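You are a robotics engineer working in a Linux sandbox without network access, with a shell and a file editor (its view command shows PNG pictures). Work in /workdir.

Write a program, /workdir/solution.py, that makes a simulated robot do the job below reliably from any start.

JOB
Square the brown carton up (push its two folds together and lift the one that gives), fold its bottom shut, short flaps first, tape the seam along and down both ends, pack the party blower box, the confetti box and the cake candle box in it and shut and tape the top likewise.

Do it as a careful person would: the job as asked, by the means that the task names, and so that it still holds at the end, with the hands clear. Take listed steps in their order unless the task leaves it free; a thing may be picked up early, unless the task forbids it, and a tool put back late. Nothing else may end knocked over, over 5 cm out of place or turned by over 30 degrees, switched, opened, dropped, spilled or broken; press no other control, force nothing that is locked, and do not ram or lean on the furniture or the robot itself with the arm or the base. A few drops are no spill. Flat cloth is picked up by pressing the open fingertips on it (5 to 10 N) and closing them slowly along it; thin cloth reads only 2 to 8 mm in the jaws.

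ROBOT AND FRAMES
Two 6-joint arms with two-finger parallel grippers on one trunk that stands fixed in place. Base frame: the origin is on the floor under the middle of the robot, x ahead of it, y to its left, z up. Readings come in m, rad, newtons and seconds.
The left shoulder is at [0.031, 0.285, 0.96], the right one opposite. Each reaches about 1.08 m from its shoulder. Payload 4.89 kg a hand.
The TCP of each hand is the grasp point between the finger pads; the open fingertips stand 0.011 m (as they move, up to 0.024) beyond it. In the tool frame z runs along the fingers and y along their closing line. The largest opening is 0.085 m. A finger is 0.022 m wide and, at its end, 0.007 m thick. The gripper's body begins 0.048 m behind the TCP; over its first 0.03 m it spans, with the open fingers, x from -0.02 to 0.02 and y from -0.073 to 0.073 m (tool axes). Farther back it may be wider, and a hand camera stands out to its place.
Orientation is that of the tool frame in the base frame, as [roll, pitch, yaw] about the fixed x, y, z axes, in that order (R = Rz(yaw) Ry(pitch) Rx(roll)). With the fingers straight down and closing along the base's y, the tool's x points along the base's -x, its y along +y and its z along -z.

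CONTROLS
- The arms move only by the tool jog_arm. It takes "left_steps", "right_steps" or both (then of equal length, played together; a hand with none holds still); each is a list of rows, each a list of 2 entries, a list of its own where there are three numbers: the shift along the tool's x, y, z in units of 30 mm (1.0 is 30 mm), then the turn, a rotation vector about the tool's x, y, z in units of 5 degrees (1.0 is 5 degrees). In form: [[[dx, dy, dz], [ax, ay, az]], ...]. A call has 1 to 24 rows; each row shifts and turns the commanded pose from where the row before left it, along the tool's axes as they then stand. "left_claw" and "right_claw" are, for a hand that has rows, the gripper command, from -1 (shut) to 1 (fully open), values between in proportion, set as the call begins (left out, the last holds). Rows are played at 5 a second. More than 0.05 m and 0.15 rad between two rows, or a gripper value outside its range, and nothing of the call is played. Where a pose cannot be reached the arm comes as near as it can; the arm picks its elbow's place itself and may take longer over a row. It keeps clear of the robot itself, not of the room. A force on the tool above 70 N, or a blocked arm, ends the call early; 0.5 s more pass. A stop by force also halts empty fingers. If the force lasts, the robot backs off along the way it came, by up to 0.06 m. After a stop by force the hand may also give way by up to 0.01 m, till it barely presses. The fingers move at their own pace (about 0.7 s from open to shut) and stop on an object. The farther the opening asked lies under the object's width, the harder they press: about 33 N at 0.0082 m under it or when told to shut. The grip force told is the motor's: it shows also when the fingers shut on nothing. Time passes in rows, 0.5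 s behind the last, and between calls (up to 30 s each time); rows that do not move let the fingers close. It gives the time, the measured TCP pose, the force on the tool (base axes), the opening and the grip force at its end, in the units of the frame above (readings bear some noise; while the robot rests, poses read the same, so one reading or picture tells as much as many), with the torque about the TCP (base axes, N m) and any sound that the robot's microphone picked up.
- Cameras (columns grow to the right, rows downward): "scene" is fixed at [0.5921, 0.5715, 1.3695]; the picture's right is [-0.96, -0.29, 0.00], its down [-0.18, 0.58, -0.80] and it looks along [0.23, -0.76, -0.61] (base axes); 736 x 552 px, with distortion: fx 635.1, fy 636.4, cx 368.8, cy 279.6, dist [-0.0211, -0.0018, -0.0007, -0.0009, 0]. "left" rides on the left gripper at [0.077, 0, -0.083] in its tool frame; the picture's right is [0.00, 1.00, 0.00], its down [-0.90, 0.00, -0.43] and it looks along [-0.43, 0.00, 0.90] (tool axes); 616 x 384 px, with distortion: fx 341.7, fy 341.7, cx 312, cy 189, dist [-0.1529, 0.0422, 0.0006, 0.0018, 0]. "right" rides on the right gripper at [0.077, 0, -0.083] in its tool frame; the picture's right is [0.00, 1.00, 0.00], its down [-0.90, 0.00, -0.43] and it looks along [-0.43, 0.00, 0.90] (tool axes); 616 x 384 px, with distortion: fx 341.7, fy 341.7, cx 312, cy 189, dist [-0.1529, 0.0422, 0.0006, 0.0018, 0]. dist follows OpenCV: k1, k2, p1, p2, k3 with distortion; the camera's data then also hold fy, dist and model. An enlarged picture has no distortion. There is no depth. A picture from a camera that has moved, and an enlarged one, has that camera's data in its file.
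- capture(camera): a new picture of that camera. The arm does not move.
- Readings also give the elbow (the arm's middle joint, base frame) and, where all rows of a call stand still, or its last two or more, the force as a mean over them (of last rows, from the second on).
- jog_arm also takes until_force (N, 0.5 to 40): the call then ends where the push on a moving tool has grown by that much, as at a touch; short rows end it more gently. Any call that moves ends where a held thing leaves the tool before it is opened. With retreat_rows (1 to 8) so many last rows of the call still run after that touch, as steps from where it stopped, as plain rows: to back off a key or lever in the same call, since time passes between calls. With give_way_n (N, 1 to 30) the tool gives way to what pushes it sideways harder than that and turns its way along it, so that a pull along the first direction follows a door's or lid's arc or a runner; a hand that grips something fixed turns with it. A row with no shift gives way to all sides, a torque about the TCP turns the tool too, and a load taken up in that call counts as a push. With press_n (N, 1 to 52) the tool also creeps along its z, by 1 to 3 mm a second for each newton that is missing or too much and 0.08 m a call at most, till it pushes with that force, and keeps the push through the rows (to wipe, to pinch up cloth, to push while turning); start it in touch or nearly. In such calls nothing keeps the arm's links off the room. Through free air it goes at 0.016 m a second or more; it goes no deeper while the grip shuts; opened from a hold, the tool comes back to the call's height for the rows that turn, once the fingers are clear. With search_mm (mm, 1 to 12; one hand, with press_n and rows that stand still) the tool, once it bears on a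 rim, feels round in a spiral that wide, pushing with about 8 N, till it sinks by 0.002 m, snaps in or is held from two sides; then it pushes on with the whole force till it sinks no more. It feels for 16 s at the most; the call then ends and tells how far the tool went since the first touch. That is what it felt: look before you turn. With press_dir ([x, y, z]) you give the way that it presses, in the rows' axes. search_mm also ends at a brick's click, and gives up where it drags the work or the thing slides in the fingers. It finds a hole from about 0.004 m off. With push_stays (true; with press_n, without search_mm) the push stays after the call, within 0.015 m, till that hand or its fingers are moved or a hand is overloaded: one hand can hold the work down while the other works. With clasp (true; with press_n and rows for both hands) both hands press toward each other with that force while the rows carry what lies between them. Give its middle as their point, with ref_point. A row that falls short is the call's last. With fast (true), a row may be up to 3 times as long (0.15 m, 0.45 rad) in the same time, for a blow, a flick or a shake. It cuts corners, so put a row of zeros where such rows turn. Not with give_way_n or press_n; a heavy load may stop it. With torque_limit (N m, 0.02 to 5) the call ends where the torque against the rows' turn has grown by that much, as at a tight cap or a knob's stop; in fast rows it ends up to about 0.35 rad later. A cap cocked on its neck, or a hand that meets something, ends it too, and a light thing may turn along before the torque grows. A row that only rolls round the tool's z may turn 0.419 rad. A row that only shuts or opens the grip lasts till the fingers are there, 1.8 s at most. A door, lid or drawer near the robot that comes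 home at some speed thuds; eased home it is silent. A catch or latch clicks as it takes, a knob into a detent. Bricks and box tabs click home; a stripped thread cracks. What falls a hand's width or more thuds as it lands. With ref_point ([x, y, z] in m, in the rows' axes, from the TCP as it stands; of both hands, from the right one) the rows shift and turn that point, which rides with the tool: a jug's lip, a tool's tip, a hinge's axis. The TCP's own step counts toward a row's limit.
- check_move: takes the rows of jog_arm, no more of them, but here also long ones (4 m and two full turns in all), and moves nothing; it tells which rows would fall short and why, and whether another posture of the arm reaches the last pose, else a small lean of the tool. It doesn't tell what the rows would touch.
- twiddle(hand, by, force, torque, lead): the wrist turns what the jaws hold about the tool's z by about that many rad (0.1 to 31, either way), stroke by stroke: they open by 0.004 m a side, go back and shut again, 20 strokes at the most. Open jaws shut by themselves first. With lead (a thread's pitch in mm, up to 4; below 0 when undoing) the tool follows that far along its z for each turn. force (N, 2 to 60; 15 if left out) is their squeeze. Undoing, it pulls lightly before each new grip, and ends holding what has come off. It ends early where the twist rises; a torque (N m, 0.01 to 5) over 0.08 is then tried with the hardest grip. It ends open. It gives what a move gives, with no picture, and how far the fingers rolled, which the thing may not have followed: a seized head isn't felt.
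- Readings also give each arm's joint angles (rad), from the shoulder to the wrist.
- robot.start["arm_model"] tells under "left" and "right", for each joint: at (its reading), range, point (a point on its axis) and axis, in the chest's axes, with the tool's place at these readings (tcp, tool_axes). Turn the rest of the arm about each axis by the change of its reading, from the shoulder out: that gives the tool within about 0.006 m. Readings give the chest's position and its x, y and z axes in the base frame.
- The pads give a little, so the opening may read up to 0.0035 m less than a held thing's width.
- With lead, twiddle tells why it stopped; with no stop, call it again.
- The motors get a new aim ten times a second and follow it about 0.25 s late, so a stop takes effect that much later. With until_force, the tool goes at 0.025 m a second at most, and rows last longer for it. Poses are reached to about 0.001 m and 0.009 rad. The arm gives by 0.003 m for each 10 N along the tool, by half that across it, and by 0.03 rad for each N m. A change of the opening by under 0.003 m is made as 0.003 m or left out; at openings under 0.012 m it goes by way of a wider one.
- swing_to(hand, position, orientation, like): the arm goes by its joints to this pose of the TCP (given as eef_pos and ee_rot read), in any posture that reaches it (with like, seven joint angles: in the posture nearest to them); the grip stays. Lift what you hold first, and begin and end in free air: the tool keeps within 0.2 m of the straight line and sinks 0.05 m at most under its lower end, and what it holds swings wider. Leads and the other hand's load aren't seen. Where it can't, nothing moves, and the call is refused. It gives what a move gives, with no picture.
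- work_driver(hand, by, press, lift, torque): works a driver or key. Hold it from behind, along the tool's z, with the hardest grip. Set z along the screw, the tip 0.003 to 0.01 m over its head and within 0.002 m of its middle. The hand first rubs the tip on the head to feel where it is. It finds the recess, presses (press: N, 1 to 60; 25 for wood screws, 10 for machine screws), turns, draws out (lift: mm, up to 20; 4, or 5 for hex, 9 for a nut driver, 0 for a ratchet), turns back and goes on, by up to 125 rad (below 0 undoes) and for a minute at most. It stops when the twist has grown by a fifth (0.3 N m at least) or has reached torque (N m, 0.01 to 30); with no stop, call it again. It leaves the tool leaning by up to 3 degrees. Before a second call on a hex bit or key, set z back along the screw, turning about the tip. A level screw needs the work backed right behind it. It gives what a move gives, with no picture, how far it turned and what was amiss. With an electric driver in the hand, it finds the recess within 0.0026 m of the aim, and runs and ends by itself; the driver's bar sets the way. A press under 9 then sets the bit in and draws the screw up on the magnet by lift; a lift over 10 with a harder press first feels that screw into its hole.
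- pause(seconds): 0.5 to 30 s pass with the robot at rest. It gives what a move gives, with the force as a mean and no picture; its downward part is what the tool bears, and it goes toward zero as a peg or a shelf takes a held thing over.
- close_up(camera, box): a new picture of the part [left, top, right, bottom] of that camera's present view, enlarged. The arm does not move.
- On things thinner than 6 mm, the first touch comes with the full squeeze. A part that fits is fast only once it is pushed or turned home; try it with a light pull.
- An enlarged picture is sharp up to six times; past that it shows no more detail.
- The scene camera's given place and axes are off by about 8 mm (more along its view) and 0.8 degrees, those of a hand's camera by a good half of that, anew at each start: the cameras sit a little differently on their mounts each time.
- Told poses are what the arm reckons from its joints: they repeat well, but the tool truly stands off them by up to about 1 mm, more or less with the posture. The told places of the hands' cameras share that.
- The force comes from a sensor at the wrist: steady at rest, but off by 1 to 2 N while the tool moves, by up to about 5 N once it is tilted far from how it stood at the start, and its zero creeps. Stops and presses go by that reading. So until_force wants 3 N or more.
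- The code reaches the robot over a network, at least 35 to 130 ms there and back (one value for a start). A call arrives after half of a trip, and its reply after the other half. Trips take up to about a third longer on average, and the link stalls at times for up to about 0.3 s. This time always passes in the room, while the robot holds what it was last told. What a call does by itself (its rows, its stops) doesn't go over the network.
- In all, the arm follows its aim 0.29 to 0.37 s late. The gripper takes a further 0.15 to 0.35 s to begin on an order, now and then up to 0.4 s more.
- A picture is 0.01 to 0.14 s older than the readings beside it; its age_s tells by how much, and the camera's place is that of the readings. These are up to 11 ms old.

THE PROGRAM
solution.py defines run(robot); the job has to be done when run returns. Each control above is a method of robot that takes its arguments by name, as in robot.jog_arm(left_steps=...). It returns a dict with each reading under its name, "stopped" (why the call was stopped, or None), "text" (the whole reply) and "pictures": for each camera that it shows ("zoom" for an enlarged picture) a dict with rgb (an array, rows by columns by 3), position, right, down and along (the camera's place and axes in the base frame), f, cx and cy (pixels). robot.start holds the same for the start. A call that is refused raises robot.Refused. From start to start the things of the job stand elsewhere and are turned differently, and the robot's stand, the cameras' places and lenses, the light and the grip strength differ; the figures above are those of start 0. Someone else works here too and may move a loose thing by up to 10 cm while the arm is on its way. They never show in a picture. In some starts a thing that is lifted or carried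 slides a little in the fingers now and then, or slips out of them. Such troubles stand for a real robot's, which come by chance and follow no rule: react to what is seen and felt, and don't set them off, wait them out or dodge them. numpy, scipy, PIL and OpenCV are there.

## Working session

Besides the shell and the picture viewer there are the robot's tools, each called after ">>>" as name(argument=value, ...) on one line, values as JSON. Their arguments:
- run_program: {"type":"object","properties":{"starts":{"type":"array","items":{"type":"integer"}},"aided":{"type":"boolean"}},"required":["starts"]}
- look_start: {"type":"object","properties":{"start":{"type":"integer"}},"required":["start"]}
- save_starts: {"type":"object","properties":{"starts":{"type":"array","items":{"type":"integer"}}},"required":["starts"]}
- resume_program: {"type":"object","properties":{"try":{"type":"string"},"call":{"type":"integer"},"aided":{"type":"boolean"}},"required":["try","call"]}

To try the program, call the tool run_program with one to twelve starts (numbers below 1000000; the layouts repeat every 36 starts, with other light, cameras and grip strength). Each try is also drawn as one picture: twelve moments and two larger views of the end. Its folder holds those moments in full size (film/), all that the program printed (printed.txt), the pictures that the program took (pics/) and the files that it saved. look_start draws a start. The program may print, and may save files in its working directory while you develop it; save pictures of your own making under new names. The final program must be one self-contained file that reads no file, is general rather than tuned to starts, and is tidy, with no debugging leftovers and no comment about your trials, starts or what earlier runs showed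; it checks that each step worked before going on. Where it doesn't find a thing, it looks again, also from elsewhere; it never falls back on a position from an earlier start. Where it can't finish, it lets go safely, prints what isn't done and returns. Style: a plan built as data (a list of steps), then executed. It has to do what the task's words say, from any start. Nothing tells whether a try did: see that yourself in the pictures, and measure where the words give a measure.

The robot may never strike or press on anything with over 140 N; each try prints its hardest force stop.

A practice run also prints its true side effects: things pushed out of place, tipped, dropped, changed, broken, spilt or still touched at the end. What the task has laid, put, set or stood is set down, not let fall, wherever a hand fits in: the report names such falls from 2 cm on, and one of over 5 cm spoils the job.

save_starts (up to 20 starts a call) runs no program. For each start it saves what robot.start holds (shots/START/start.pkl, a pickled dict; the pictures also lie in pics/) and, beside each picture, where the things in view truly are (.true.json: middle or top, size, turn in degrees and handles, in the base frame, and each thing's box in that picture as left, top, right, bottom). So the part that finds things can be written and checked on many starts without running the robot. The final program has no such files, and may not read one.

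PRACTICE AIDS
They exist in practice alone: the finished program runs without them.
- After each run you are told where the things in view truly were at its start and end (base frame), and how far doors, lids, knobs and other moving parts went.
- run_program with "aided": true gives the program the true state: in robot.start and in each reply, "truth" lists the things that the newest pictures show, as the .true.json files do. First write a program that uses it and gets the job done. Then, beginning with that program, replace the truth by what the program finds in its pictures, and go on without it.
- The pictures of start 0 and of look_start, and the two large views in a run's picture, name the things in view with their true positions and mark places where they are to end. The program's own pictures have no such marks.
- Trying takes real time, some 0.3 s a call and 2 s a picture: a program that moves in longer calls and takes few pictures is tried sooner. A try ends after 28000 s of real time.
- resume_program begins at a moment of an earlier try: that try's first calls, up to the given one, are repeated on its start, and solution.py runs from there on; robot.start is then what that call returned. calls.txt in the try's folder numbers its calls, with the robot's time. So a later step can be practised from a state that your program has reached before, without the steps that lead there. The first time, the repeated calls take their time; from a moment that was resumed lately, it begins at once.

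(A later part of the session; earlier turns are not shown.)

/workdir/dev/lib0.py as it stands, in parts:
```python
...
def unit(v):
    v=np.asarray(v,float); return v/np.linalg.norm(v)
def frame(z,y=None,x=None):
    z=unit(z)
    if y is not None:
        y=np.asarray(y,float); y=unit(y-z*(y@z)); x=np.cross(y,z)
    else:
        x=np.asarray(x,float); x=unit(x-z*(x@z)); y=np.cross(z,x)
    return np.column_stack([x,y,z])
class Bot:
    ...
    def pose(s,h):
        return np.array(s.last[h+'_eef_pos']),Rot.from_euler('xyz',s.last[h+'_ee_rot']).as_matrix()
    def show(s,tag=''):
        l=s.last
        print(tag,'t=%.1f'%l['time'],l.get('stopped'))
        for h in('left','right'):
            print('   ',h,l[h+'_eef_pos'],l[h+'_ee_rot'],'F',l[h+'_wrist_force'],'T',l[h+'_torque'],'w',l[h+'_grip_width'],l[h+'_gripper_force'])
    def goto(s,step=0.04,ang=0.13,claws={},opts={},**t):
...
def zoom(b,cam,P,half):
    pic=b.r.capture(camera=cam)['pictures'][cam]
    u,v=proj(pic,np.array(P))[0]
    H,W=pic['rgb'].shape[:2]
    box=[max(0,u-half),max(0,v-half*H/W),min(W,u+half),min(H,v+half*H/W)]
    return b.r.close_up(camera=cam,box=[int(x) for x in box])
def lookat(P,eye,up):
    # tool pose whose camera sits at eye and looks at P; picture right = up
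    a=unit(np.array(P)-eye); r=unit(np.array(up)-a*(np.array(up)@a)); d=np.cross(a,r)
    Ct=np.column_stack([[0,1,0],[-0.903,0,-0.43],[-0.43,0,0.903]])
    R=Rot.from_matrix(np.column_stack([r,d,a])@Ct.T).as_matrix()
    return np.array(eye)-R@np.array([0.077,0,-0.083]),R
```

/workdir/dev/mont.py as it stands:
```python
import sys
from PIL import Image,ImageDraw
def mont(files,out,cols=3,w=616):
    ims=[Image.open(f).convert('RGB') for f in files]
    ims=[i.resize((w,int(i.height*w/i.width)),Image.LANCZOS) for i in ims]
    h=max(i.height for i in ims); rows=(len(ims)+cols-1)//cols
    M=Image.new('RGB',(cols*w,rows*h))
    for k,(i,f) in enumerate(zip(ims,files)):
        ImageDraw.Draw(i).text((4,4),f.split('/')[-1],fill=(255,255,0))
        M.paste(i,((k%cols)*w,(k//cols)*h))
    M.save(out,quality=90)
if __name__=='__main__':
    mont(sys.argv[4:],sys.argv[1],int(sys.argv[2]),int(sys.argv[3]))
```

View /workdir/v/a.jpg

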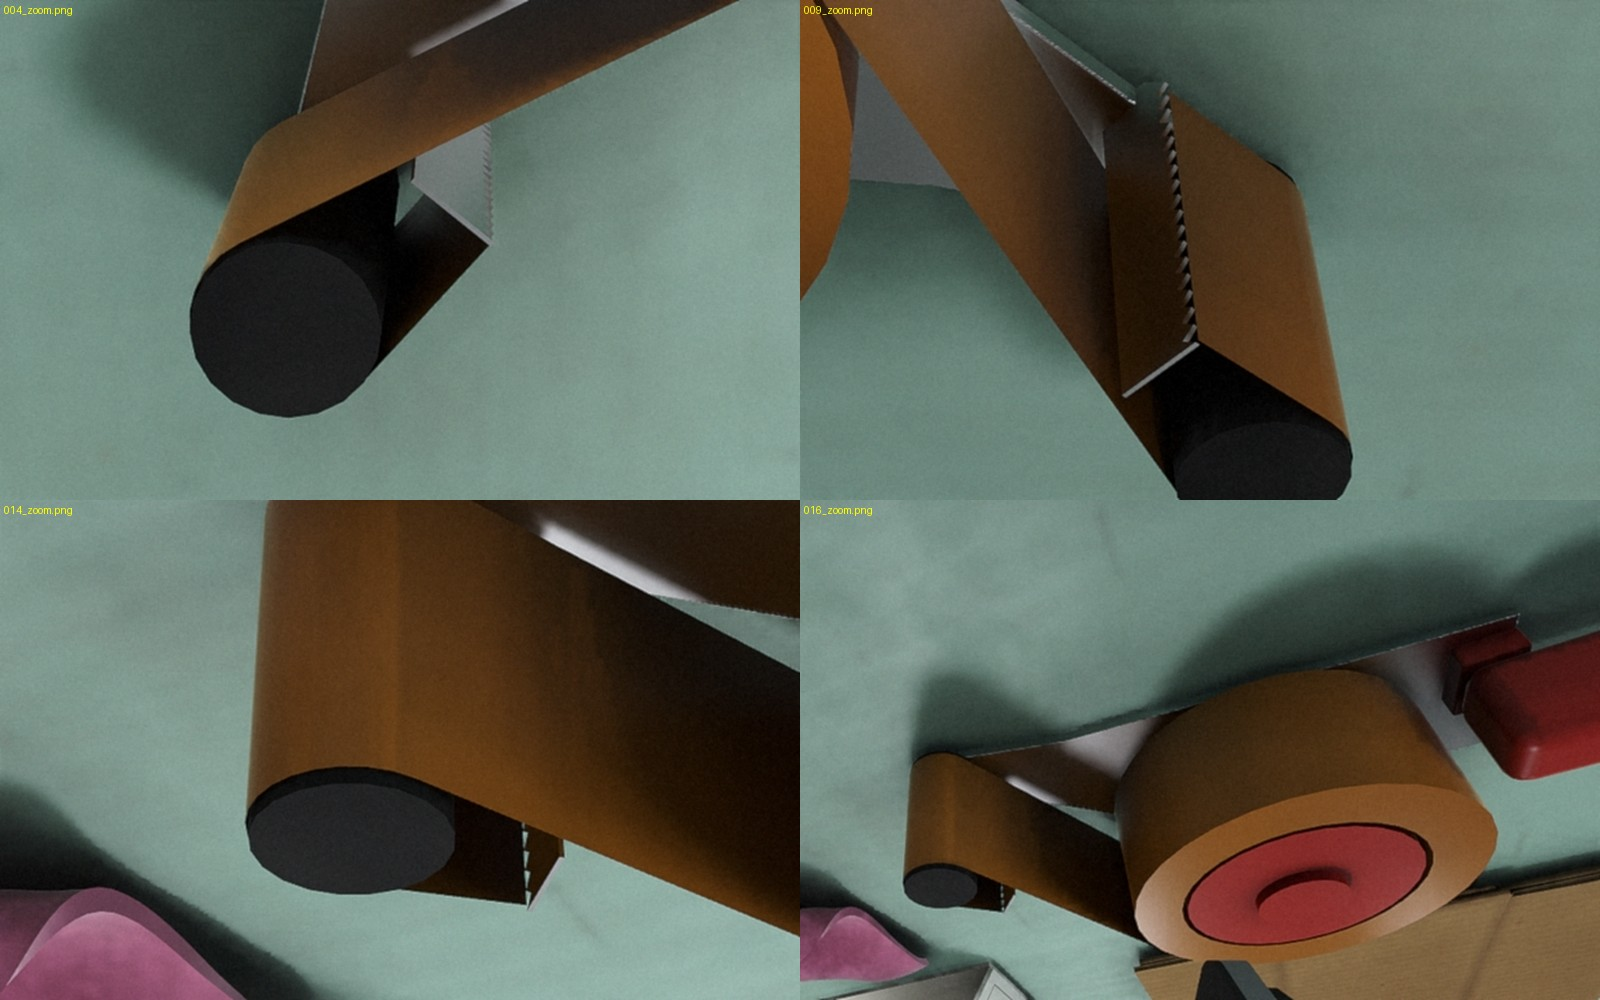

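View /workdir/v/b.jpg

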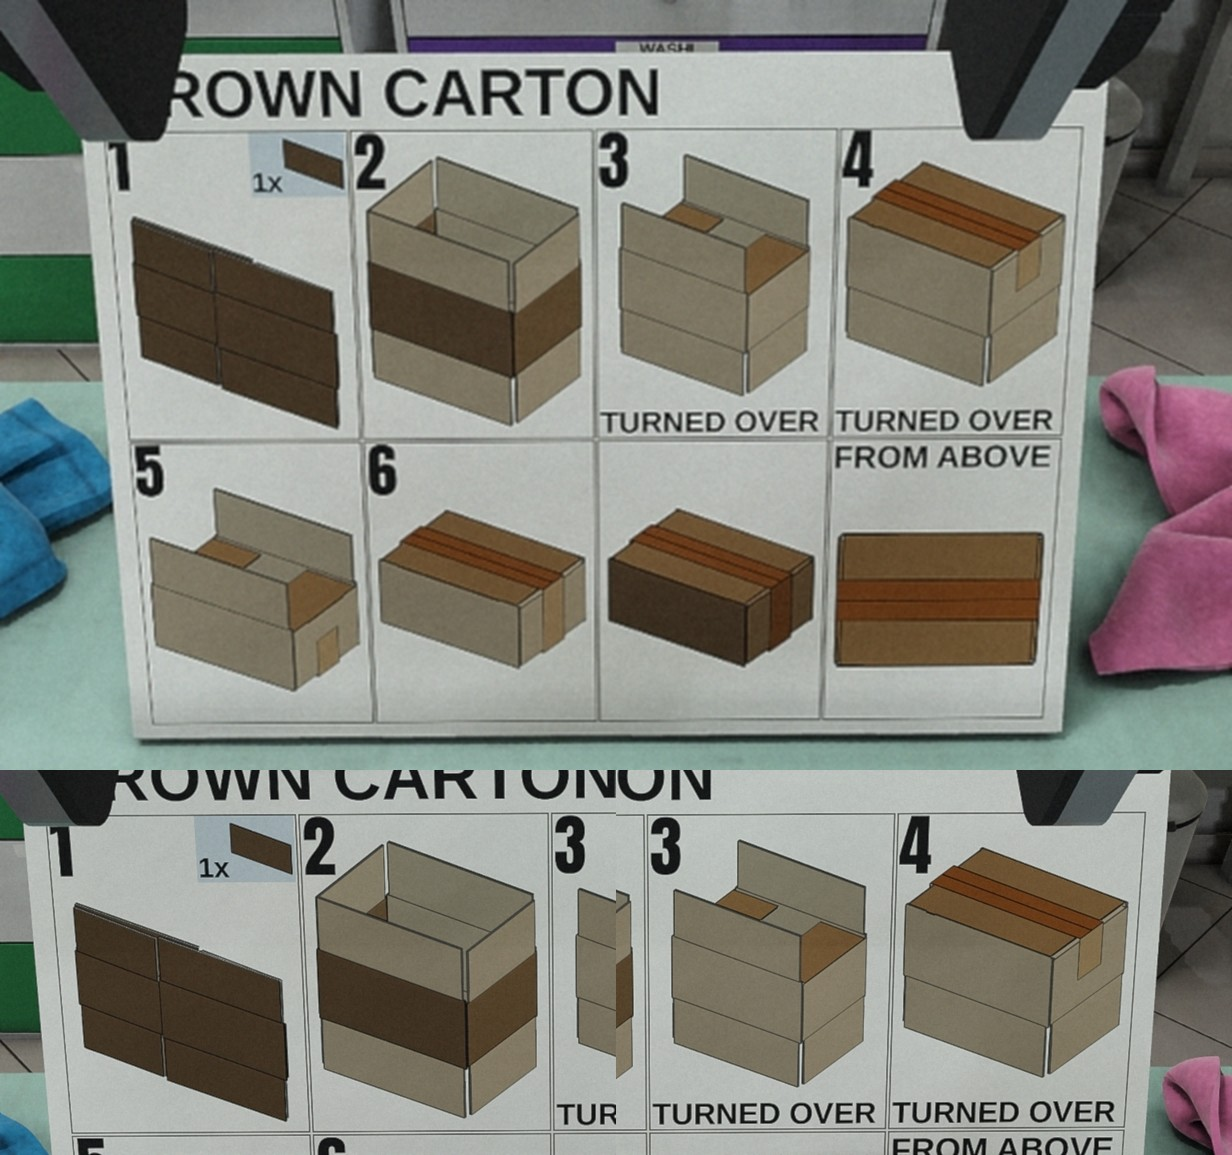

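```bash
cd /workdir/dev && cat >> lib0.py <<'E'
def rotm(v): return Rot.from_rotvec(v).as_matrix()
class Arm:
    def __init__(s,start,h):
        m=start['arm_model'][h]; c=np.array(start['chest position'])
        k=[0,1,3,4,5,6]
        s.at=np.array(m['at'])[k]; s.rng=np.array(m['range'])[k]
        s.pt=np.array(m['point'])[k]+c; s.ax=np.array([unit(m['axis'][i]) for i in k])
        s.tcp=np.array(m['tcp'])+c; s.R=Rot.from_matrix(np.array(m['tool_axes']).T).as_matrix()
    def fk(s,q):
        R=np.eye(3); t=np.zeros(3); pts=[];axs=[]
        for i in range(6):
            pts.append(R@s.pt[i]+t); axs.append(R@s.ax[i])
            Ri=cv2.Rodrigues(s.ax[i]*(q[i]-s.at[i]))[0]
            t=t+R@(s.pt[i]-Ri@s.pt[i]); R=R@Ri
        return R@s.tcp+t,R@s.R,np.array(pts),np.array(axs)
    def ik(s,p,R,q,it=40):
        q=np.array(q,float)
        for _ in range(it):
            p0,R0,pts,axs=s.fk(q)
            e=np.r_[p-p0,0.3*cv2.Rodrigues(R@R0.T)[0].ravel()]
            if np.linalg.norm(e)<2e-4: return q,True
            J=np.vstack([np.cross(axs,p0-pts).T,0.3*axs.T])
            d=J.T@np.linalg.solve(J@J.T+1e-4*np.eye(6),e)
            q=np.clip(q+d*min(1,0.4/np.abs(d).max()),s.rng[:,0],s.rng[:,1])
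        return q,False
def truth(b,cam='scene',pic=True):
    if pic: r=b.r.capture(camera=cam)
    else: r=b.last
    T={t['name']:t for t in r.get('truth',[])}
    out=[]
    for n,t in T.items():
        if n=='brown carton' or n=='red tape gun': out.append('%s %s yaw %s tilt %s'%(n,t['centre'],t['yaw'],t['tilt']))
        elif 'now' in t: out.append('%s %.0f'%(''.join(w[0] for w in n.split()[2:]),t['now']))
    print('  T:',' | '.join(sorted(out)))
    return T
E
cat > e1.py <<'E'
def run(robot):
    b=Bot(robot)
    D=frame([0,0,-1],y=[0,1,0])
    b.goto(right=([0.60,-0.20,1.0],D),left=([0.55,0.25,1.1],D))
    G=np.array([0.60,-0.20,1.09])
    b.goto(left=lookat(G,np.array([0.60,0.2,1.12]),[1,0,0])); b.show()
    zoom(b,'left',G,200)
    b.goto(right=([0.60,-0.20,1.0],frame([0,0,-1],y=[1,0,0]))); b.show()
    zoom(b,'left',G,200)
    b.goto(right=([0.60,-0.20,1.0],frame([0,0,-1],y=[1,0,0])),claws=dict(right=-1)); b.last=robot.pause(seconds=1); b.show()
    zoom(b,'left',G,200)
    b.goto(right=([0.60,-0.20,1.0],D)); b.show()
    zoom(b,'left',G,200)
    for h in('left','right'):
        A=Arm(robot.start,h); q=np.array(b.last[h+'_joint angles'])[[0,1,3,4,5,6]]
        print(q,A.fk(q)[0],b.pose(h)[0],np.abs(A.fk(q)[1]-b.pose(h)[1]).max())
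E
cat lib0.py e1.py > ../solution.py
```

```text
(no output)
```

>>> run_program(starts=[9], aided=true)

```text
start 9: the program ran to its end; ended at 16 s after 14 calls; force stops 0; side effects: none; picture: runs/006_start9/film.png
truly, at the start (base frame, m): brown carton middle [0.78, -0.185, 0.742], turned -90.0 degrees; party blower box middle [0.714, 0.096, 0.768], turned -5.0 degrees; brown carton inside top [0.735, -0.185, 0.818], turned -90.0 degrees; confetti box middle [0.719, 0.191, 0.767], turned -1.0 degrees; cake candle box middle [0.709, 0.001, 0.763], turned -5.0 degrees; brown carton back bottom flap middle [0.691, -0.335, 0.751], turned to 0.0 degrees (shut 90.0, open 0.0); brown carton back wall middle [0.78, -0.335, 0.751], turned to 178.0 degrees (shut 90.0, open 0.0); order board middle [0.714, 0.096, 0.745], turned -3.0 degrees; red tape gun middle [0.791, -0.58, 0.769], turned 0.0 degrees; brown carton back top flap middle [0.869, -0.335, 0.751], turned to 0.0 degrees (shut 90.0, open 0.0); brown carton front bottom flap middle [0.691, -0.185, 0.742], turned to 0.0 degrees (shut 90.0, open 0.0); brown carton left bottom flap middle [0.695, -0.15, 0.748], turned to 0.0 degrees (shut 90.0, open 0.0); brown carton left wall middle [0.78, -0.15, 0.748], turned to 2.0 degrees (shut 90.0, open 0.0); brown carton front top flap middle [0.869, -0.185, 0.742], turned to 0.0 degrees (shut 90.0, open 0.0); brown carton left top flap middle [0.865, -0.15, 0.748], turned to 0.0 degrees (shut 90.0, open 0.0)
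truly, at the end (base frame, m): brown carton middle [0.78, -0.185, 0.742], turned -90.0 degrees; party blower box middle [0.714, 0.096, 0.768], turned -5.0 degrees; brown carton inside top [0.735, -0.185, 0.818], turned -90.0 degrees; confetti box middle [0.719, 0.191, 0.767], turned -1.0 degrees; cake candle box middle [0.709, 0.001, 0.763], turned -5.0 degrees; brown carton left bottom flap middle [0.695, -0.15, 0.748], turned to 0.0 degrees (shut 90.0, open 0.0); brown carton front bottom flap middle [0.691, -0.185, 0.742], turned to 0.0 degrees (shut 90.0, open 0.0); brown carton back bottom flap middle [0.691, -0.335, 0.751], turned to 0.0 degrees (shut 90.0, open 0.0); brown carton left wall middle [0.78, -0.15, 0.748], turned to 2.0 degrees (shut 90.0, open 0.0); brown carton back wall middle [0.78, -0.335, 0.751], turned to 178.0 degrees (shut 90.0, open 0.0); brown carton left top flap middle [0.865, -0.15, 0.748], turned to 0.0 degrees (shut 90.0, open 0.0); brown carton front top flap middle [0.869, -0.185, 0.742], turned to 0.0 degrees (shut 90.0, open 0.0); brown carton back top flap middle [0.869, -0.335, 0.751], turned to 0.0 degrees (shut 90.0, open 0.0); order board middle [0.714, 0.096, 0.745], turned -3.0 degrees
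truly, parts that move: brown carton back bottom flap turns from 90 (shut) to 0 (open) degrees: 0 at the start, 0 to 0 on the way, 0 at the end; brown carton back wall turns from 90 (shut) to 0 (open) degrees: 178 at the start, 178 to 178 on the way, 178 at the end; brown carton back top flap turns from 90 (shut) to 0 (open) degrees: 0 at the start, 0 to 0 on the way, 0 at the end; brown carton front bottom flap turns from 90 (shut) to 0 (open) degrees: 0 at the start, 0 to 0 on the way, 0 at the end; brown carton left bottom flap turns from 90 (shut) to 0 (open) degrees: 0 at the start, 0 to 0 on the way, 0 at the end; brown carton left wall turns from 90 (shut) to 0 (open) degrees: 2 at the start, 2 to 2 on the way, 2 at the end; brown carton front top flap turns from 90 (shut) to 0 (open) degrees: 0 at the start, 0 to 0 on the way, 0 at the end; brown carton left top flap turns from 90 (shut) to 0 (open) degrees: 0 at the start, 0 to 0 on the way, 0 at the end
 t=5.8 None
    left [0.6009, 0.0895, 1.1459] [3.14, 1.052, 1.576] F [0.1, 0.9, 0.6] T [0.02, 0.06, -0.03] w 0.0853 0.2
    right [0.5998, -0.2, 0.9999] [3.142, 0.0, -3.14] F [0.3, 0.3, 0.2] T [-0.03, 0.05, 0.0] w 0.0853 0.0
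 t=9.3 None
    left [0.6011, 0.0895, 1.1457] [-3.141, 1.053, 1.58] F [0.0, 0.7, 0.8] T [0.07, 0.05, -0.02] w 0.0853 0.0
    right [0.5999, -0.1999, 1.0001] [-3.14, 0.0, 1.564] F [0.1, 0.9, 0.4] T [-0.14, 0.02, 0.01] w 0.0853 0.0
 t=12.6 None
    left [0.6011, 0.0895, 1.1457] [-3.141, 1.053, 1.58] F [-0.2, 0.7, 1.1] T [0.11, 0.03, 0.0] w 0.0853 0.1
    right [0.5998, -0.1999, 1.0001] [-3.14, 0.0, 1.574] F [0.3, 0.4, -0.1] T [-0.06, 0.04, 0.01] w 0.0 29.5
 t=16.2 None
    left [0.6011, 0.0895, 1.1458] [-3.141, 1.053, 1.58] F [0.1, 1.1, 1.0] T [0.07, 0.06, -0.02] w 0.0853 0.1
    right [0.5997, -0.1998, 1.0001] [3.141, 0.0, 3.14] F [0.1, -0.4, 0.3] T [0.05, 0.02, 0.0] w 0.0 29.6
[-0.026  0.143  1.717  1.831  0.518 -1.606] [0.6016 0.0895 1.1462] [0.6011 0.0895 1.1458] 0.0018463866765948812
[0.155 0.232 1.679 1.911 1.571 0.157] [ 0.5999 -0.2001  1.0007] [ 0.5997 -0.1998  1.0001] 0.0006823636833318925
```

```bash
cd /workdir; cat > dev/vis.py <<'E'
import json,numpy as np,cv2
from PIL import Image
def load(png):
    d=json.load(open(png[:-4]+'.json'))
    for k in('position','right','down','along'): d[k]=np.array(d[k])
    d['rgb']=np.array(Image.open(png).convert('RGB'))
    return d
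def proj(pic,P):
    P=np.atleast_2d(P)-pic['position']
    x=P@pic['right']/(P@pic['along']); y=P@pic['down']/(P@pic['along'])
    if pic.get('dist') is not None:
        k1,k2,p1,p2,k3=pic['dist']; r=x*x+y*y; g=1+k1*r+k2*r*r+k3*r**3
        x,y=x*g+2*p1*x*y+p2*(r+2*x*x), y*g+p1*(r+2*y*y)+2*p2*x*y
    return np.column_stack([pic['cx']+pic['f']*x,pic['cy']+pic.get('fy',pic['f'])*y])
def rect(pic,o,u,v,ur,vr,res,grid=0.01):
    us=np.arange(ur[0],ur[1],res); vs=np.arange(vr[0],vr[1],res)
    U,V=np.meshgrid(us,vs)
    P=np.array(o)+U.reshape(-1,1)*np.array(u)+V.reshape(-1,1)*np.array(v)
    q=proj(pic,P).astype(np.float32).reshape(*U.shape,2)
    im=cv2.remap(pic['rgb'],q[...,0],q[...,1],cv2.INTER_CUBIC)
    if grid:
        ov=im.copy()
        for k in range(int(np.ceil(ur[0]/grid)),int(ur[1]/grid)+1):
            x=int(round((k*grid-ur[0])/res)); cv2.line(ov,(x,0),(x,im.shape[0]),(0,255,255) if k%5==0 else (255,255,255),1)
            if k%5==0: cv2.putText(im,'%d'%round(k*grid*1000),(x+2,12),0,0.4,(255,255,0),1);cv2.putText(ov,'%d'%round(k*grid*1000),(x+2,12),0,0.4,(255,255,0),1)
        for k in range(int(np.ceil(vr[0]/grid)),int(vr[1]/grid)+1):
            y=int(round((k*grid-vr[0])/res)); cv2.line(ov,(0,y),(im.shape[1],y),(0,255,255) if k%5==0 else (255,255,255),1)
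            if k%5==0: cv2.putText(im,'%d'%round(k*grid*1000),(2,y-2),0,0.4,(255,255,0),1);cv2.putText(ov,'%d'%round(k*grid*1000),(2,y-2),0,0.4,(255,255,0),1)
        im=cv2.addWeighted(im,0.7,ov,0.3,0)
    return im
E
cd dev; python3 - <<'E'
from vis import *
import glob
fs=sorted(glob.glob('../runs/006_start9/pics/*zoom.png'))
ims=[]
for f in fs:
    p=load(f); p['rgb']=(255*(p['rgb']/255.)**0.6).astype(np.uint8)
    ims.append(rect(p,[0.6,-0.2,1.0],[1,0,0],[0,0,-1],(-0.12,0.12),(-0.2,0.04),0.0004))
Image.fromarray(np.vstack([np.hstack(ims[:2]),np.hstack(ims[2:])])).save('../v/a.jpg',quality=90)
E
```

```text
(no output)
```

View /workdir/v/a.jpg

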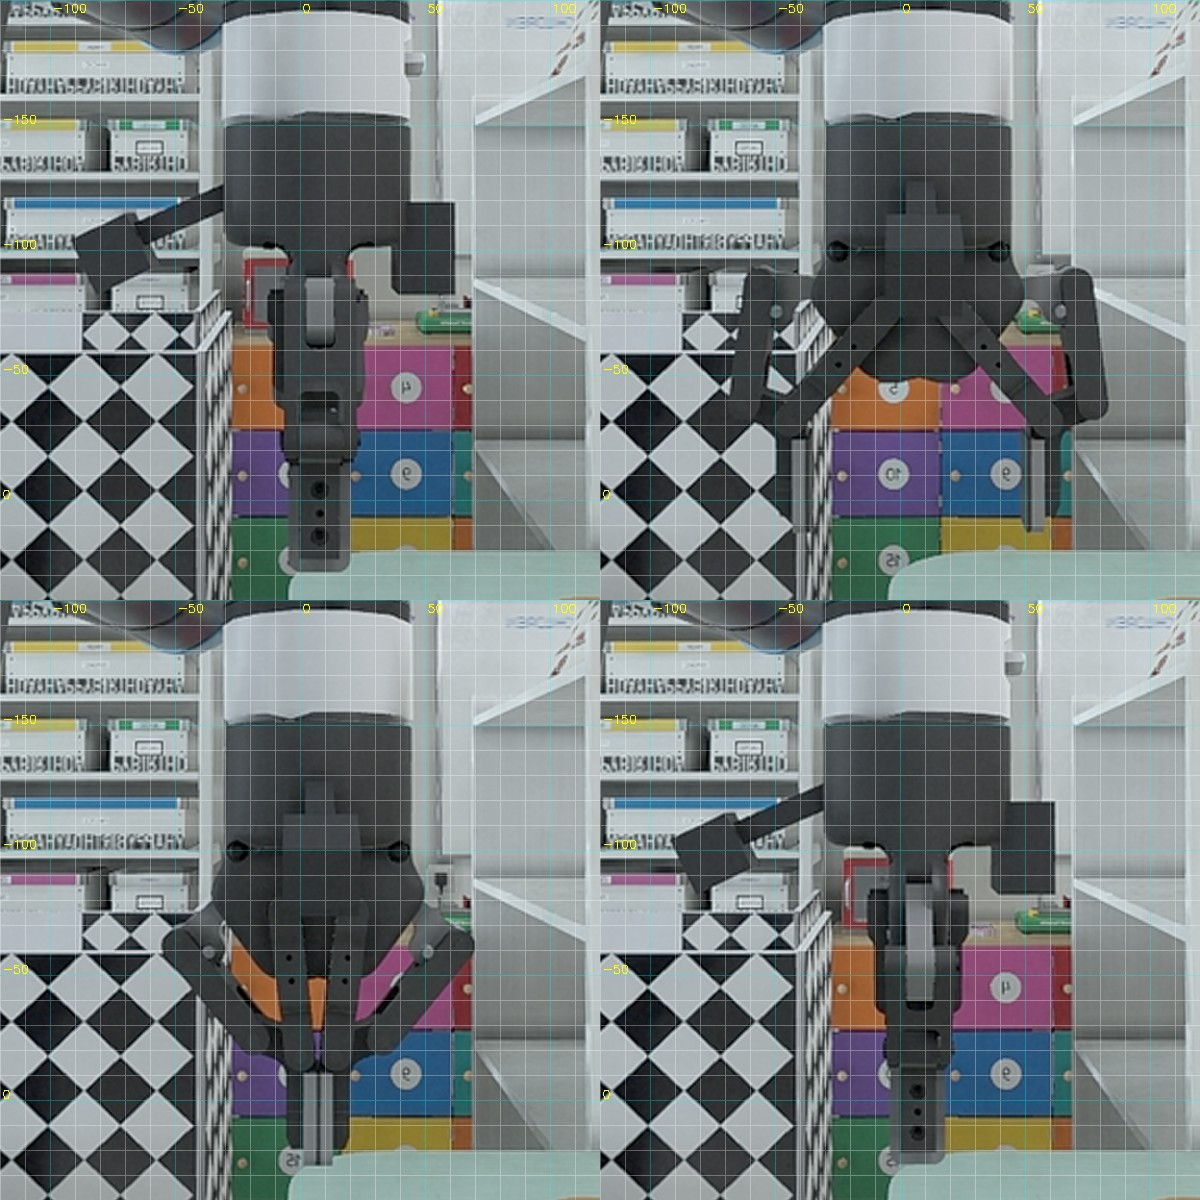

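```bash
cd /workdir/dev && cat >> lib0.py <<'E'
def interp(a,b,t):
    return a[0]+(np.array(b[0])-a[0])*t, a[1]@rotm(Rot.from_matrix(a[1].T@b[1]).as_rotvec()*t)
class Bot2(Bot):
    def __init__(s,robot):
        super().__init__(robot); s.cmd={h:s.pose(h) for h in('left','right')}
    def path(s,step=0.04,ang=0.13,claws={},opts={},hold=0,**t):
        # t: hand -> list of poses (equal length)
        t={h:(v if isinstance(v,list) else [v]) for h,v in t.items()}
        seq={h:[s.cmd[h]] for h in t}
        for k in range(len(next(iter(t.values())))):
            n=1
            for h in t:
                a=seq[h][-1];g=t[h][k]
                n=max(n,int(np.ceil(np.linalg.norm(np.array(g[0])-a[0])/step-1e-6)),int(np.ceil(Rot.from_matrix(a[1].T@g[1]).magnitude()/ang-1e-6)))
            for h in t:
                a=seq[h][-1]
                seq[h]+=[interp(a,t[h][k],(i+1)/n) for i in range(n)]
        for h in t: seq[h]+=[seq[h][-1]]*hold
        rows={h:[[(a[1].T@(g[0]-a[0])/0.03).tolist(),(np.degrees(Rot.from_matrix(a[1].T@g[1]).as_rotvec())/5).tolist()] for a,g in zip(q,q[1:])] for h,q in seq.items()}
        N=len(next(iter(rows.values())))
        for k in range(0,N,24):
            a={h+'_steps':rows[h][k:k+24] for h in rows}
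            a.update({h+'_claw':c for h,c in claws.items()})
            s.last=s.r.jog_arm(**a,**opts)
            for h in t: s.cmd[h]=seq[h][min(k+24,N)]
            if s.last['stopped'] or 'press_n' in opts:
                for h in t: s.cmd[h]=s.pose(h)
                if s.last['stopped']: break
        return s.last
    def line(s,tag=''):
        l=s.last
        print(tag,'t=%.1f'%l['time'],l.get('stopped') or '',' '.join('%s %s err %s F%s T%s w%.4f'%(h[0].upper(),l[h+'_eef_pos'],np.round(1000*(s.pose(h)[0]-s.cmd[h][0]),1),l[h+'_wrist_force'],l[h+'_torque'],l[h+'_grip_width']) for h in('left','right')))
def tipz(w): return 0.011+0.013*(1-(w/0.085)**2)
def at(tip,R,off): return np.array(tip,float)-R@np.array(off,float),R
def sd(a): return np.sin(np.radians(a))
def cd(a): return np.cos(np.radians(a))
E
cat > e1.py <<'E'
def run(robot):
    b=Bot2(robot)
    RL=frame([0.2,-sd(35),-cd(35)],x=[-1,0,0])
    RR=frame([0,sd(10),-cd(10)],x=[0,-1,0])
    L=lambda y,z: at([0.78,y,z],RL,[0,-0.007,0.024])
    Rr=lambda y,z: at([0.78,y,z],RR,[-0.011,0,tipz(0.05)])
    b.path(left=L(-0.06,0.85),right=Rr(-0.46,0.85),claws=dict(left=-1,right=0.18)); b.line()
    b.path(left=L(-0.068,0.77),right=Rr(-0.46,0.77)); b.line()
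    b.path(right=Rr(-0.46,0.73),opts=dict(until_force=4),step=0.005); b.line('touch table')
    p,R=b.pose('right'); print(p+R@[-0.011,0,tipz(0.05)])
    b.path(right=b.cmd['right'],hold=2); b.line()
    b.path(left=L(-0.068,0.73),opts=dict(until_force=4),step=0.005); b.line('touch table')
    p,R=b.pose('left'); print(p+R@[0,-0.007,0.024])
    b.path(left=(b.pose('left')[0]+[0,0,0.003],RL),right=(b.pose('right')[0]+[0,0,0.005],RR)); b.line()
    b.path(right=(b.cmd['right'][0]+[0,0.04,0],RR),opts=dict(until_force=6),step=0.003); b.line('push')
    truth(b)
    p0=b.cmd['right'][0]
    for th in [4,8,15,30,45,60,75,90,100]:
        b.path(right=(p0+[0,0.15*(1-cd(th))+0.001,0.15*(sd(th)-sd(2))],RR),step=0.01,hold=2); b.line(th)
        truth(b)
    b.path(right=(b.cmd['right'][0]+[0,-0.1,0.03],RR),step=0.01); b.line('off'); truth(b)
    robot.pause(seconds=5); truth(b)
    robot.pause(seconds=20); truth(b)
E
cat lib0.py e1.py > ../solution.py
```

```text
(no output)
```

>>> run_program(starts=[9], aided=true)

```text
start 9: the program ran to its end; ended at 60 s after 32 calls; force stops 0; side effects: none; picture: runs/007_start9/film.png
truly, at the start (base frame, m): brown carton middle [0.78, -0.185, 0.742], turned -90.0 degrees; party blower box middle [0.714, 0.096, 0.768], turned -5.0 degrees; brown carton inside top [0.735, -0.185, 0.818], turned -90.0 degrees; confetti box middle [0.719, 0.191, 0.767], turned -1.0 degrees; cake candle box middle [0.709, 0.001, 0.763], turned -5.0 degrees; brown carton back bottom flap middle [0.691, -0.335, 0.751], turned to 0.0 degrees (shut 90.0, open 0.0); brown carton back wall middle [0.78, -0.335, 0.751], turned to 178.0 degrees (shut 90.0, open 0.0); order board middle [0.714, 0.096, 0.745], turned -3.0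 degrees; red tape gun middle [0.791, -0.58, 0.769], turned 0.0 degrees; brown carton back top flap middle [0.869, -0.335, 0.751], turned to 0.0 degrees (shut 90.0, open 0.0); brown carton front bottom flap middle [0.691, -0.185, 0.742], turned to 0.0 degrees (shut 90.0, open 0.0); brown carton left bottom flap middle [0.695, -0.15, 0.748], turned to 0.0 degrees (shut 90.0, open 0.0); brown carton left wall middle [0.78, -0.15, 0.748], turned to 2.0 degrees (shut 90.0, open 0.0); brown carton front top flap middle [0.869, -0.185, 0.742], turned to 0.0 degrees (shut 90.0, open 0.0); brown carton left top flap middle [0.865, -0.15, 0.748], turned to 0.0 degrees (shut 90.0, open 0.0)
truly, at the end (base frame, m): brown carton middle [0.78, -0.16, 0.742], turned -90.0 degrees; party blower box middle [0.714, 0.096, 0.768], turned -5.0 degrees; brown carton inside top [0.736, -0.16, 0.818], turned -90.0 degrees; confetti box middle [0.719, 0.191, 0.767], turned -1.0 degrees; cake candle box middle [0.709, 0.001, 0.763], turned -5.0 degrees; brown carton left wall middle [0.78, -0.125, 0.748], turned to 2.0 degrees (shut 90.0, open 0.0); brown carton left bottom flap middle [0.695, -0.124, 0.748], turned to 0.0 degrees (shut 90.0, open 0.0); brown carton left top flap middle [0.865, -0.125, 0.748], turned to 0.0 degrees (shut 90.0, open 0.0); brown carton front bottom flap middle [0.691, -0.16, 0.742], turned to 0.0 degrees (shut 90.0, open 0.0); brown carton front top flap middle [0.869, -0.16, 0.742], turned to 0.0 degrees (shut 90.0, open 0.0); order board middle [0.714, 0.096, 0.745], turned -3.0 degrees; brown carton back wall middle [0.78, -0.31, 0.751], turned to 178.0 degrees (shut 90.0, open 0.0); brown carton right top flap middle [0.865, -0.345, 0.744], turned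 to -0.0 degrees (shut 90.0, open 0.0); brown carton right bottom flap middle [0.695, -0.345, 0.744], turned to -0.0 degrees (shut 90.0, open 0.0); brown carton back top flap middle [0.869, -0.31, 0.751], turned to 0.0 degrees (shut 90.0, open 0.0); brown carton back bottom flap middle [0.691, -0.309, 0.751], turned to 0.0 degrees (shut 90.0, open 0.0)
truly, parts that move: brown carton back bottom flap turns from 90 (shut) to 0 (open) degrees: 0 at the start, 0 to 0 on the way, 0 at the end; brown carton back wall turns from 90 (shut) to 0 (open) degrees: 178 at the start, 178 to 178 on the way, 178 at the end; brown carton back top flap turns from 90 (shut) to 0 (open) degrees: 0 at the start, 0 to 0 on the way, 0 at the end; brown carton front bottom flap turns from 90 (shut) to 0 (open) degrees: 0 at the start, 0 to 0 on the way, 0 at the end; brown carton left bottom flap turns from 90 (shut) to 0 (open) degrees: 0 at the start, 0 to 0 on the way, 0 at the end; brown carton left wall turns from 90 (shut) to 0 (open) degrees: 2 at the start, 2 to 2 on the way, 2 at the end; brown carton front top flap turns from 90 (shut) to 0 (open) degrees: 0 at the start, 0 to 0 on the way, 0 at the end; brown carton left top flap turns from 90 (shut) to 0 (open) degrees: 0 at the start, 0 to 0 on the way, 0 at the end
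 err [-0.1  0.6  0.4] F[-0.3, -0.3, -0.8] T[-0.01, -0.04, 0.02] w0.0000 R [0.7801, -0.3894, 0.868] err [-0.1 -0.2 -0. ] F[0.3, -0.1, -0.3] T[0.02, 0.07, 0.02] w0.0505
  T: bbf 0 | brown carton [0.78, -0.16, 0.742] yaw -90.0 tilt 0 | btf 0 | bw 178 | fbf 0 | ftf 0 | lbf 0 | ltf 0 | lw 2 | red tape gun [0.791, -0.58, 0.769] yaw 0.0 tilt 0
60 t=25.1  L [0.7752, -0.0487, 0.7732] err [0.  0.5 0.4] F[0.0, -0.1, -0.4] T[-0.01, 0.02, -0.02] w0.0000 R [0.78, -0.3585, 0.8916] err [-0.2 -0.4 -0.3] F[0.6, 0.4, 0.2] T[-0.05, 0.11, 0.03] w0.0505
  T: bbf 0 | brown carton [0.78, -0.16, 0.742] yaw -90.0 tilt 0 | btf 0 | bw 178 | fbf 0 | ftf 0 | lbf 0 | ltf 0 | lw 2 | red tape gun [0.791, -0.58, 0.769] yaw 0.0 tilt 0
75 t=27.1  L [0.7751, -0.0487, 0.7732] err [-0.1  0.5  0.4] F[-0.3, 0.1, -0.3] T[-0.01, -0.02, 0.01] w0.0000 R [0.7798, -0.3217, 0.9066] err [-0.4  0.2 -0.3] F[0.6, 0.4, 0.3] T[-0.07, 0.1, 0.05] w0.0505
  T: bbf 0 | brown carton [0.78, -0.16, 0.742] yaw -90.0 tilt 0 | btf 0 | bw 178 | fbf 0 | ftf 0 | lbf 0 | ltf 0 | lw 2 | red tape gun [0.791, -0.58, 0.769] yaw 0.0 tilt 0
90 t=29.1  L [0.7752, -0.0486, 0.7732] err [0.  0.6 0.4] F[-0.2, 0.1, -0.5] T[-0.03, 0.0, 0.0] w0.0000 R [0.7795, -0.283, 0.9123] err [-0.7  0.1  0.3] F[0.4, 0.1, 0.3] T[-0.01, 0.08, 0.03] w0.0505
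  T: bbf 0 | brown carton [0.78, -0.16, 0.742] yaw -90.0 tilt 0 | btf 0 | bw 178 | fbf 0 | ftf 0 | lbf 0 | ltf 0 | lw 2 | red tape gun [0.791, -0.58, 0.769] yaw 0.0 tilt 0
100 t=30.9  L [0.7751, -0.0487, 0.7732] err [-0.1  0.5  0.4] F[-0.4, 0.0, -0.5] T[-0.01, -0.04, 0.03] w0.0000 R [0.7803, -0.2572, 0.9098] err [ 0.1 -0.1  0.1] F[0.3, 0.1, 0.1] T[-0.02, 0.06, 0.02] w0.0505
  T: bbf 0 | brown carton [0.78, -0.16, 0.742] yaw -90.0 tilt 0 | btf 0 | bw 178 | fbf 0 | ftf 0 | lbf 0 | ltf 0 | lw 2
off t=34.0  L [0.7751, -0.0487, 0.7732] err [-0.1  0.5  0.4] F[-0.4, 0.0, -0.6] T[-0.04, -0.04, 0.02] w0.0000 R [0.7799, -0.3569, 0.9401] err [-0.3  0.2  0.4] F[0.6, 0.1, 0.2] T[-0.03, 0.12, 0.03] w0.0505
  T: bbf 0 | brown carton [0.78, -0.16, 0.742] yaw -90.0 tilt 0 | btf 0 | bw 178 | fbf 0 | ftf 0 | lbf 0 | ltf 0 | lw 2 | red tape gun [0.791, -0.58, 0.769] yaw 0.0 tilt 0
  T: bbf 0 | brown carton [0.78, -0.16, 0.742] yaw -90.0 tilt 0 | btf 0 | bw 178 | fbf 0 | ftf 0 | lbf 0 | ltf 0 | lw 2 | red tape gun [0.791, -0.58, 0.769] yaw 0.0 tilt 0
  T: bbf 0 | brown carton [0.78, -0.16, 0.742] yaw -90.0 tilt 0 | btf 0 | bw 178 | fbf 0 | ftf 0 | lbf 0 | ltf 0 | lw 2 | red tape gun [0.791, -0.58, 0.769] yaw 0.0 tilt 0
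```

```bash
cd /workdir/runs/007_start9; head -20 printed.txt | cut -c1-330; cd pics; python3 /workdir/dev/mont.py /workdir/v/a.jpg 2 600 $(ls *scene.png | sed -n '2p;4p')
```

```text
 t=3.5  L [0.7755, -0.0409, 0.8652] err [ 0.2 -0.1 -0.1] F[-0.1, 0.0, -0.2] T[-0.02, 0.0, -0.02] w0.0000 R [0.7801, -0.4744, 0.8668] err [ 0.1 -0.2 -0.5] F[0.3, 0.1, 0.3] T[-0.03, 0.07, 0.04] w0.0505
 t=4.8  L [0.7749, -0.0486, 0.7857] err [-0.4  0.2  0.4] F[-0.2, -0.2, 0.1] T[0.03, 0.01, 0.02] w0.0000 R [0.7801, -0.4742, 0.7873] err [0.1 0.  0. ] F[0.3, 0.0, 0.9] T[-0.02, 0.06, 0.04] w0.0505
touch table t=6.8 stopped in row 7 (right hand): the force on the tool changed by as much as was asked; the commanded pose now lies on the row's line, as far along as the tool got L [0.775, -0.0483, 0.7856] err [-0.3  0.5  0.3] F[-0.1, -0.3, 0.0] T[0.04, 0.02, 0.0] w0.0000 R [0.7802, -0.4741, 0.7621] err [0. 0. 0.] F[0.5, 0.3, 2
[ 0.7802 -0.4599  0.7448]
 t=8.2  L [0.7749, -0.0483, 0.7856] err [-0.4  0.5  0.3] F[-0.4, 0.1, 0.2] T[0.01, -0.02, 0.02] w0.0000 R [0.7801, -0.4741, 0.7622] err [-0.1  0.   0.1] F[0.2, 0.3, 1.1] T[-0.06, 0.08, 0.04] w0.0505
touch table t=9.8 stopped in row 5 (left hand): the force on the tool changed by as much as was asked; the commanded pose now lies on the row's line, as far along as the tool got L [0.7752, -0.0492, 0.7698] err [0. 0. 0.] F[-0.1, -0.5, -0.4] T[0.05, 0.0, 0.02] w0.0000 R [0.7802, -0.4741, 0.7622] err [0.  0.  0.1] F[0.3, 0.1, 1.5
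[ 0.7798 -0.0684  0.7545]
 t=10.8  L [0.7751, -0.0487, 0.7731] err [-0.1  0.5  0.3] F[-0.1, -0.3, -0.6] T[0.01, 0.0, -0.01] w0.0000 R [0.7803, -0.4741, 0.7675] err [0.1 0.  0.3] F[0.4, -0.1, 0.7] T[-0.02, 0.08, 0.03] w0.0505
push t=14.3  L [0.7752, -0.0487, 0.7731] err [0.  0.5 0.3] F[-0.4, -0.2, -0.5] T[0.0, -0.04, 0.03] w0.0000 R [0.7799, -0.4345, 0.7674] err [-0.3 -0.4  0.2] F[0.4, -0.8, 0.3] T[0.04, 0.09, 0.04] w0.0505
  T: bbf 0 | brown carton [0.78, -0.161, 0.742] yaw -90.0 tilt 0 | btf 0 | bw 178 | fbf 0 | ftf 0 | lbf 0 | ltf 0 | lw 2 | red tape gun [0.791, -0.58, 0.769] yaw 0.0 tilt 0
4 t=15.7  L [0.7751, -0.0487, 0.7732] err [-0.1  0.5  0.4] F[-0.5, -0.2, -0.4] T[0.0, -0.04, 0.02] w0.0000 R [0.7803, -0.433, 0.7726] err [ 0.1 -0.3  0.2] F[0.9, 0.1, 0.2] T[-0.02, 0.17, 0.03] w0.0505
  T: bbf 0 | brown carton [0.78, -0.16, 0.742] yaw -90.0 tilt 0 | btf 0 | bw 178 | fbf 0 | ftf 0 | lbf 0 | ltf 0 | lw 2 | red tape gun [0.791, -0.58, 0.769] yaw 0.0 tilt 0
8 t=17.4  L [0.7752, -0.0487, 0.7732] err [0.  0.5 0.4] F[-0.4, -0.1, -0.6] T[-0.04, -0.04, 0.02] w0.0000 R [0.7806, -0.4319, 0.7825] err [ 0.4 -0.3 -0.3] F[0.3, 0.3, 0.0] T[-0.04, 0.07, 0.02] w0.0505
  T: bbf 0 | brown carton [0.78, -0.16, 0.742] yaw -90.0 tilt 0 | btf 0 | bw 178 | fbf 0 | ftf 0 | lbf 0 | ltf 0 | lw 2 | red tape gun [0.791, -0.58, 0.769] yaw 0.0 tilt 0
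15 t=19.0  L [0.7752, -0.0487, 0.7731] err [0.  0.5 0.3] F[-0.4, 0.1, -0.5] T[-0.03, -0.04, 0.01] w0.0000 R [0.7801, -0.4284, 0.8006] err [-0.1 -0.4 -0.2] F[0.3, -0.3, -0.3] T[0.05, 0.07, 0.02] w0.0505
  T: bbf 0 | brown carton [0.78, -0.16, 0.742] yaw -90.0 tilt 0 | btf 0 | bw 178 | fbf 0 | ftf 0 | lbf 0 | ltf 0 | lw 2 | red tape gun [0.791, -0.58, 0.769] yaw 0.0 tilt 0
30 t=21.0  L [0.7751, -0.0487, 0.7732] err [-0.1  0.5  0.4] F[-0.4, -0.2, -0.5] T[0.0, -0.05, 0.03] w0.0000 R [0.7797, -0.4132, 0.8371] err [-0.5 -0.2  0.1] F[0.6, 0.0, 0.0] T[0.0, 0.11, 0.03] w0.0505
  T: bbf 0 | brown carton [0.78, -0.16, 0.742] yaw -90.0 tilt 0 | btf 0 | bw 178 | fbf 0 | ftf 0 | lbf 0 | ltf 0 | lw 2 | red tape gun [0.791, -0.58, 0.769] yaw 0.0 tilt 0
45 t=23.0  L [0.7751, -0.0486, 0.7732] err [-0.1  0.6  0.4] F[-0.3, -0.3, -0.8] T[-0.01, -0.04, 0.02] w0.0000 R [0.7801, -0.3894, 0.868] err [-0.1 -0.2 -0. ] F[0.3, -0.1, -0.3] T[0.02, 0.07, 0.02] w0.0505
  T: bbf 0 | brown carton [0.78, -0.16, 0.742] yaw -90.0 tilt 0 | btf 0 | bw 178 | fbf 0 | ftf 0 | lbf 0 | ltf 0 | lw 2 | red tape gun [0.791, -0.58, 0.769] yaw 0.0 tilt 0
```

View /workdir/v/a.jpg

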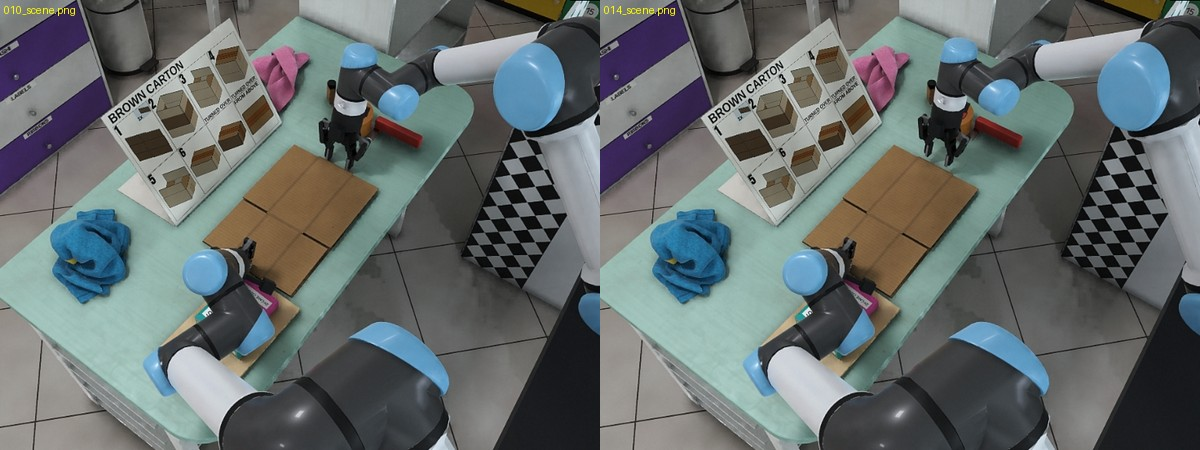

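```bash
cd /workdir/dev && cat >> lib0.py <<'E'
import builtins
_log=open('log.txt','w')
def print(*a):
    s=' '.join(str(x) for x in a).replace('the force on the tool changed by as much as was asked; the commanded pose now lies on the row\'s line, as far along as the tool got','touch')
    _log.write(s+'\n'); _log.flush()
E
cat > e1.py <<'E'
def run(robot):
    b=Bot2(robot)
    def L(y,z,a): return at([0.78,y,z],frame([0.0,-sd(a),-cd(a)],x=[0,1,0]),[-0.011,0,tipz(0.05)])
    def Rr(y,z,a=0): return at([0.78,y,z],frame([0,sd(a),-cd(a)],x=[0,-1,0]),[-0.011,0,tipz(0.05)])
    b.path(left=L(-0.068,0.85,0),right=Rr(-0.455,0.85),claws=dict(left=0.18,right=0.18)); b.line()
    b.path(left=L(-0.068,0.755,0),right=Rr(-0.455,0.755)); b.line()
    b.path(left=L(-0.068,0.73,0),opts=dict(until_force=4),step=0.005); b.line('touch table')
    p,R=b.pose('left'); print(p+R@[-0.011,0,tipz(0.05)])
    b.path(left=L(-0.068,0.743,0),right=Rr(-0.455,0.743)); b.line()
    b.path(left=L(-0.11,0.743,0),opts=dict(until_force=6),step=0.003); b.line('push')
    p,R=b.pose('left'); y0=(p+R@[-0.011,0,tipz(0.05)])[1]; print(y0)
    truth(b)
    for th in [4,8,15,30,45,60,75,90,100,105]:
        a=np.clip(th-50,0,42)
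        b.path(left=L(y0-0.001-0.15*(1-cd(th)),0.743+0.022*sd(a),a),right=Rr(-0.455,0.743+0.15*(sd(th)-sd(2))),step=0.01,hold=2); b.line(th)
        truth(b)
    b.path(right=(b.cmd['right'][0]+[0,-0.06,0.03],b.cmd['right'][1]),step=0.01); b.line('off'); truth(b)
    robot.pause(seconds=5); truth(b)
    robot.pause(seconds=20); truth(b)
E
cat lib0.py e1.py > ../solution.py
```

```text
(no output)
```

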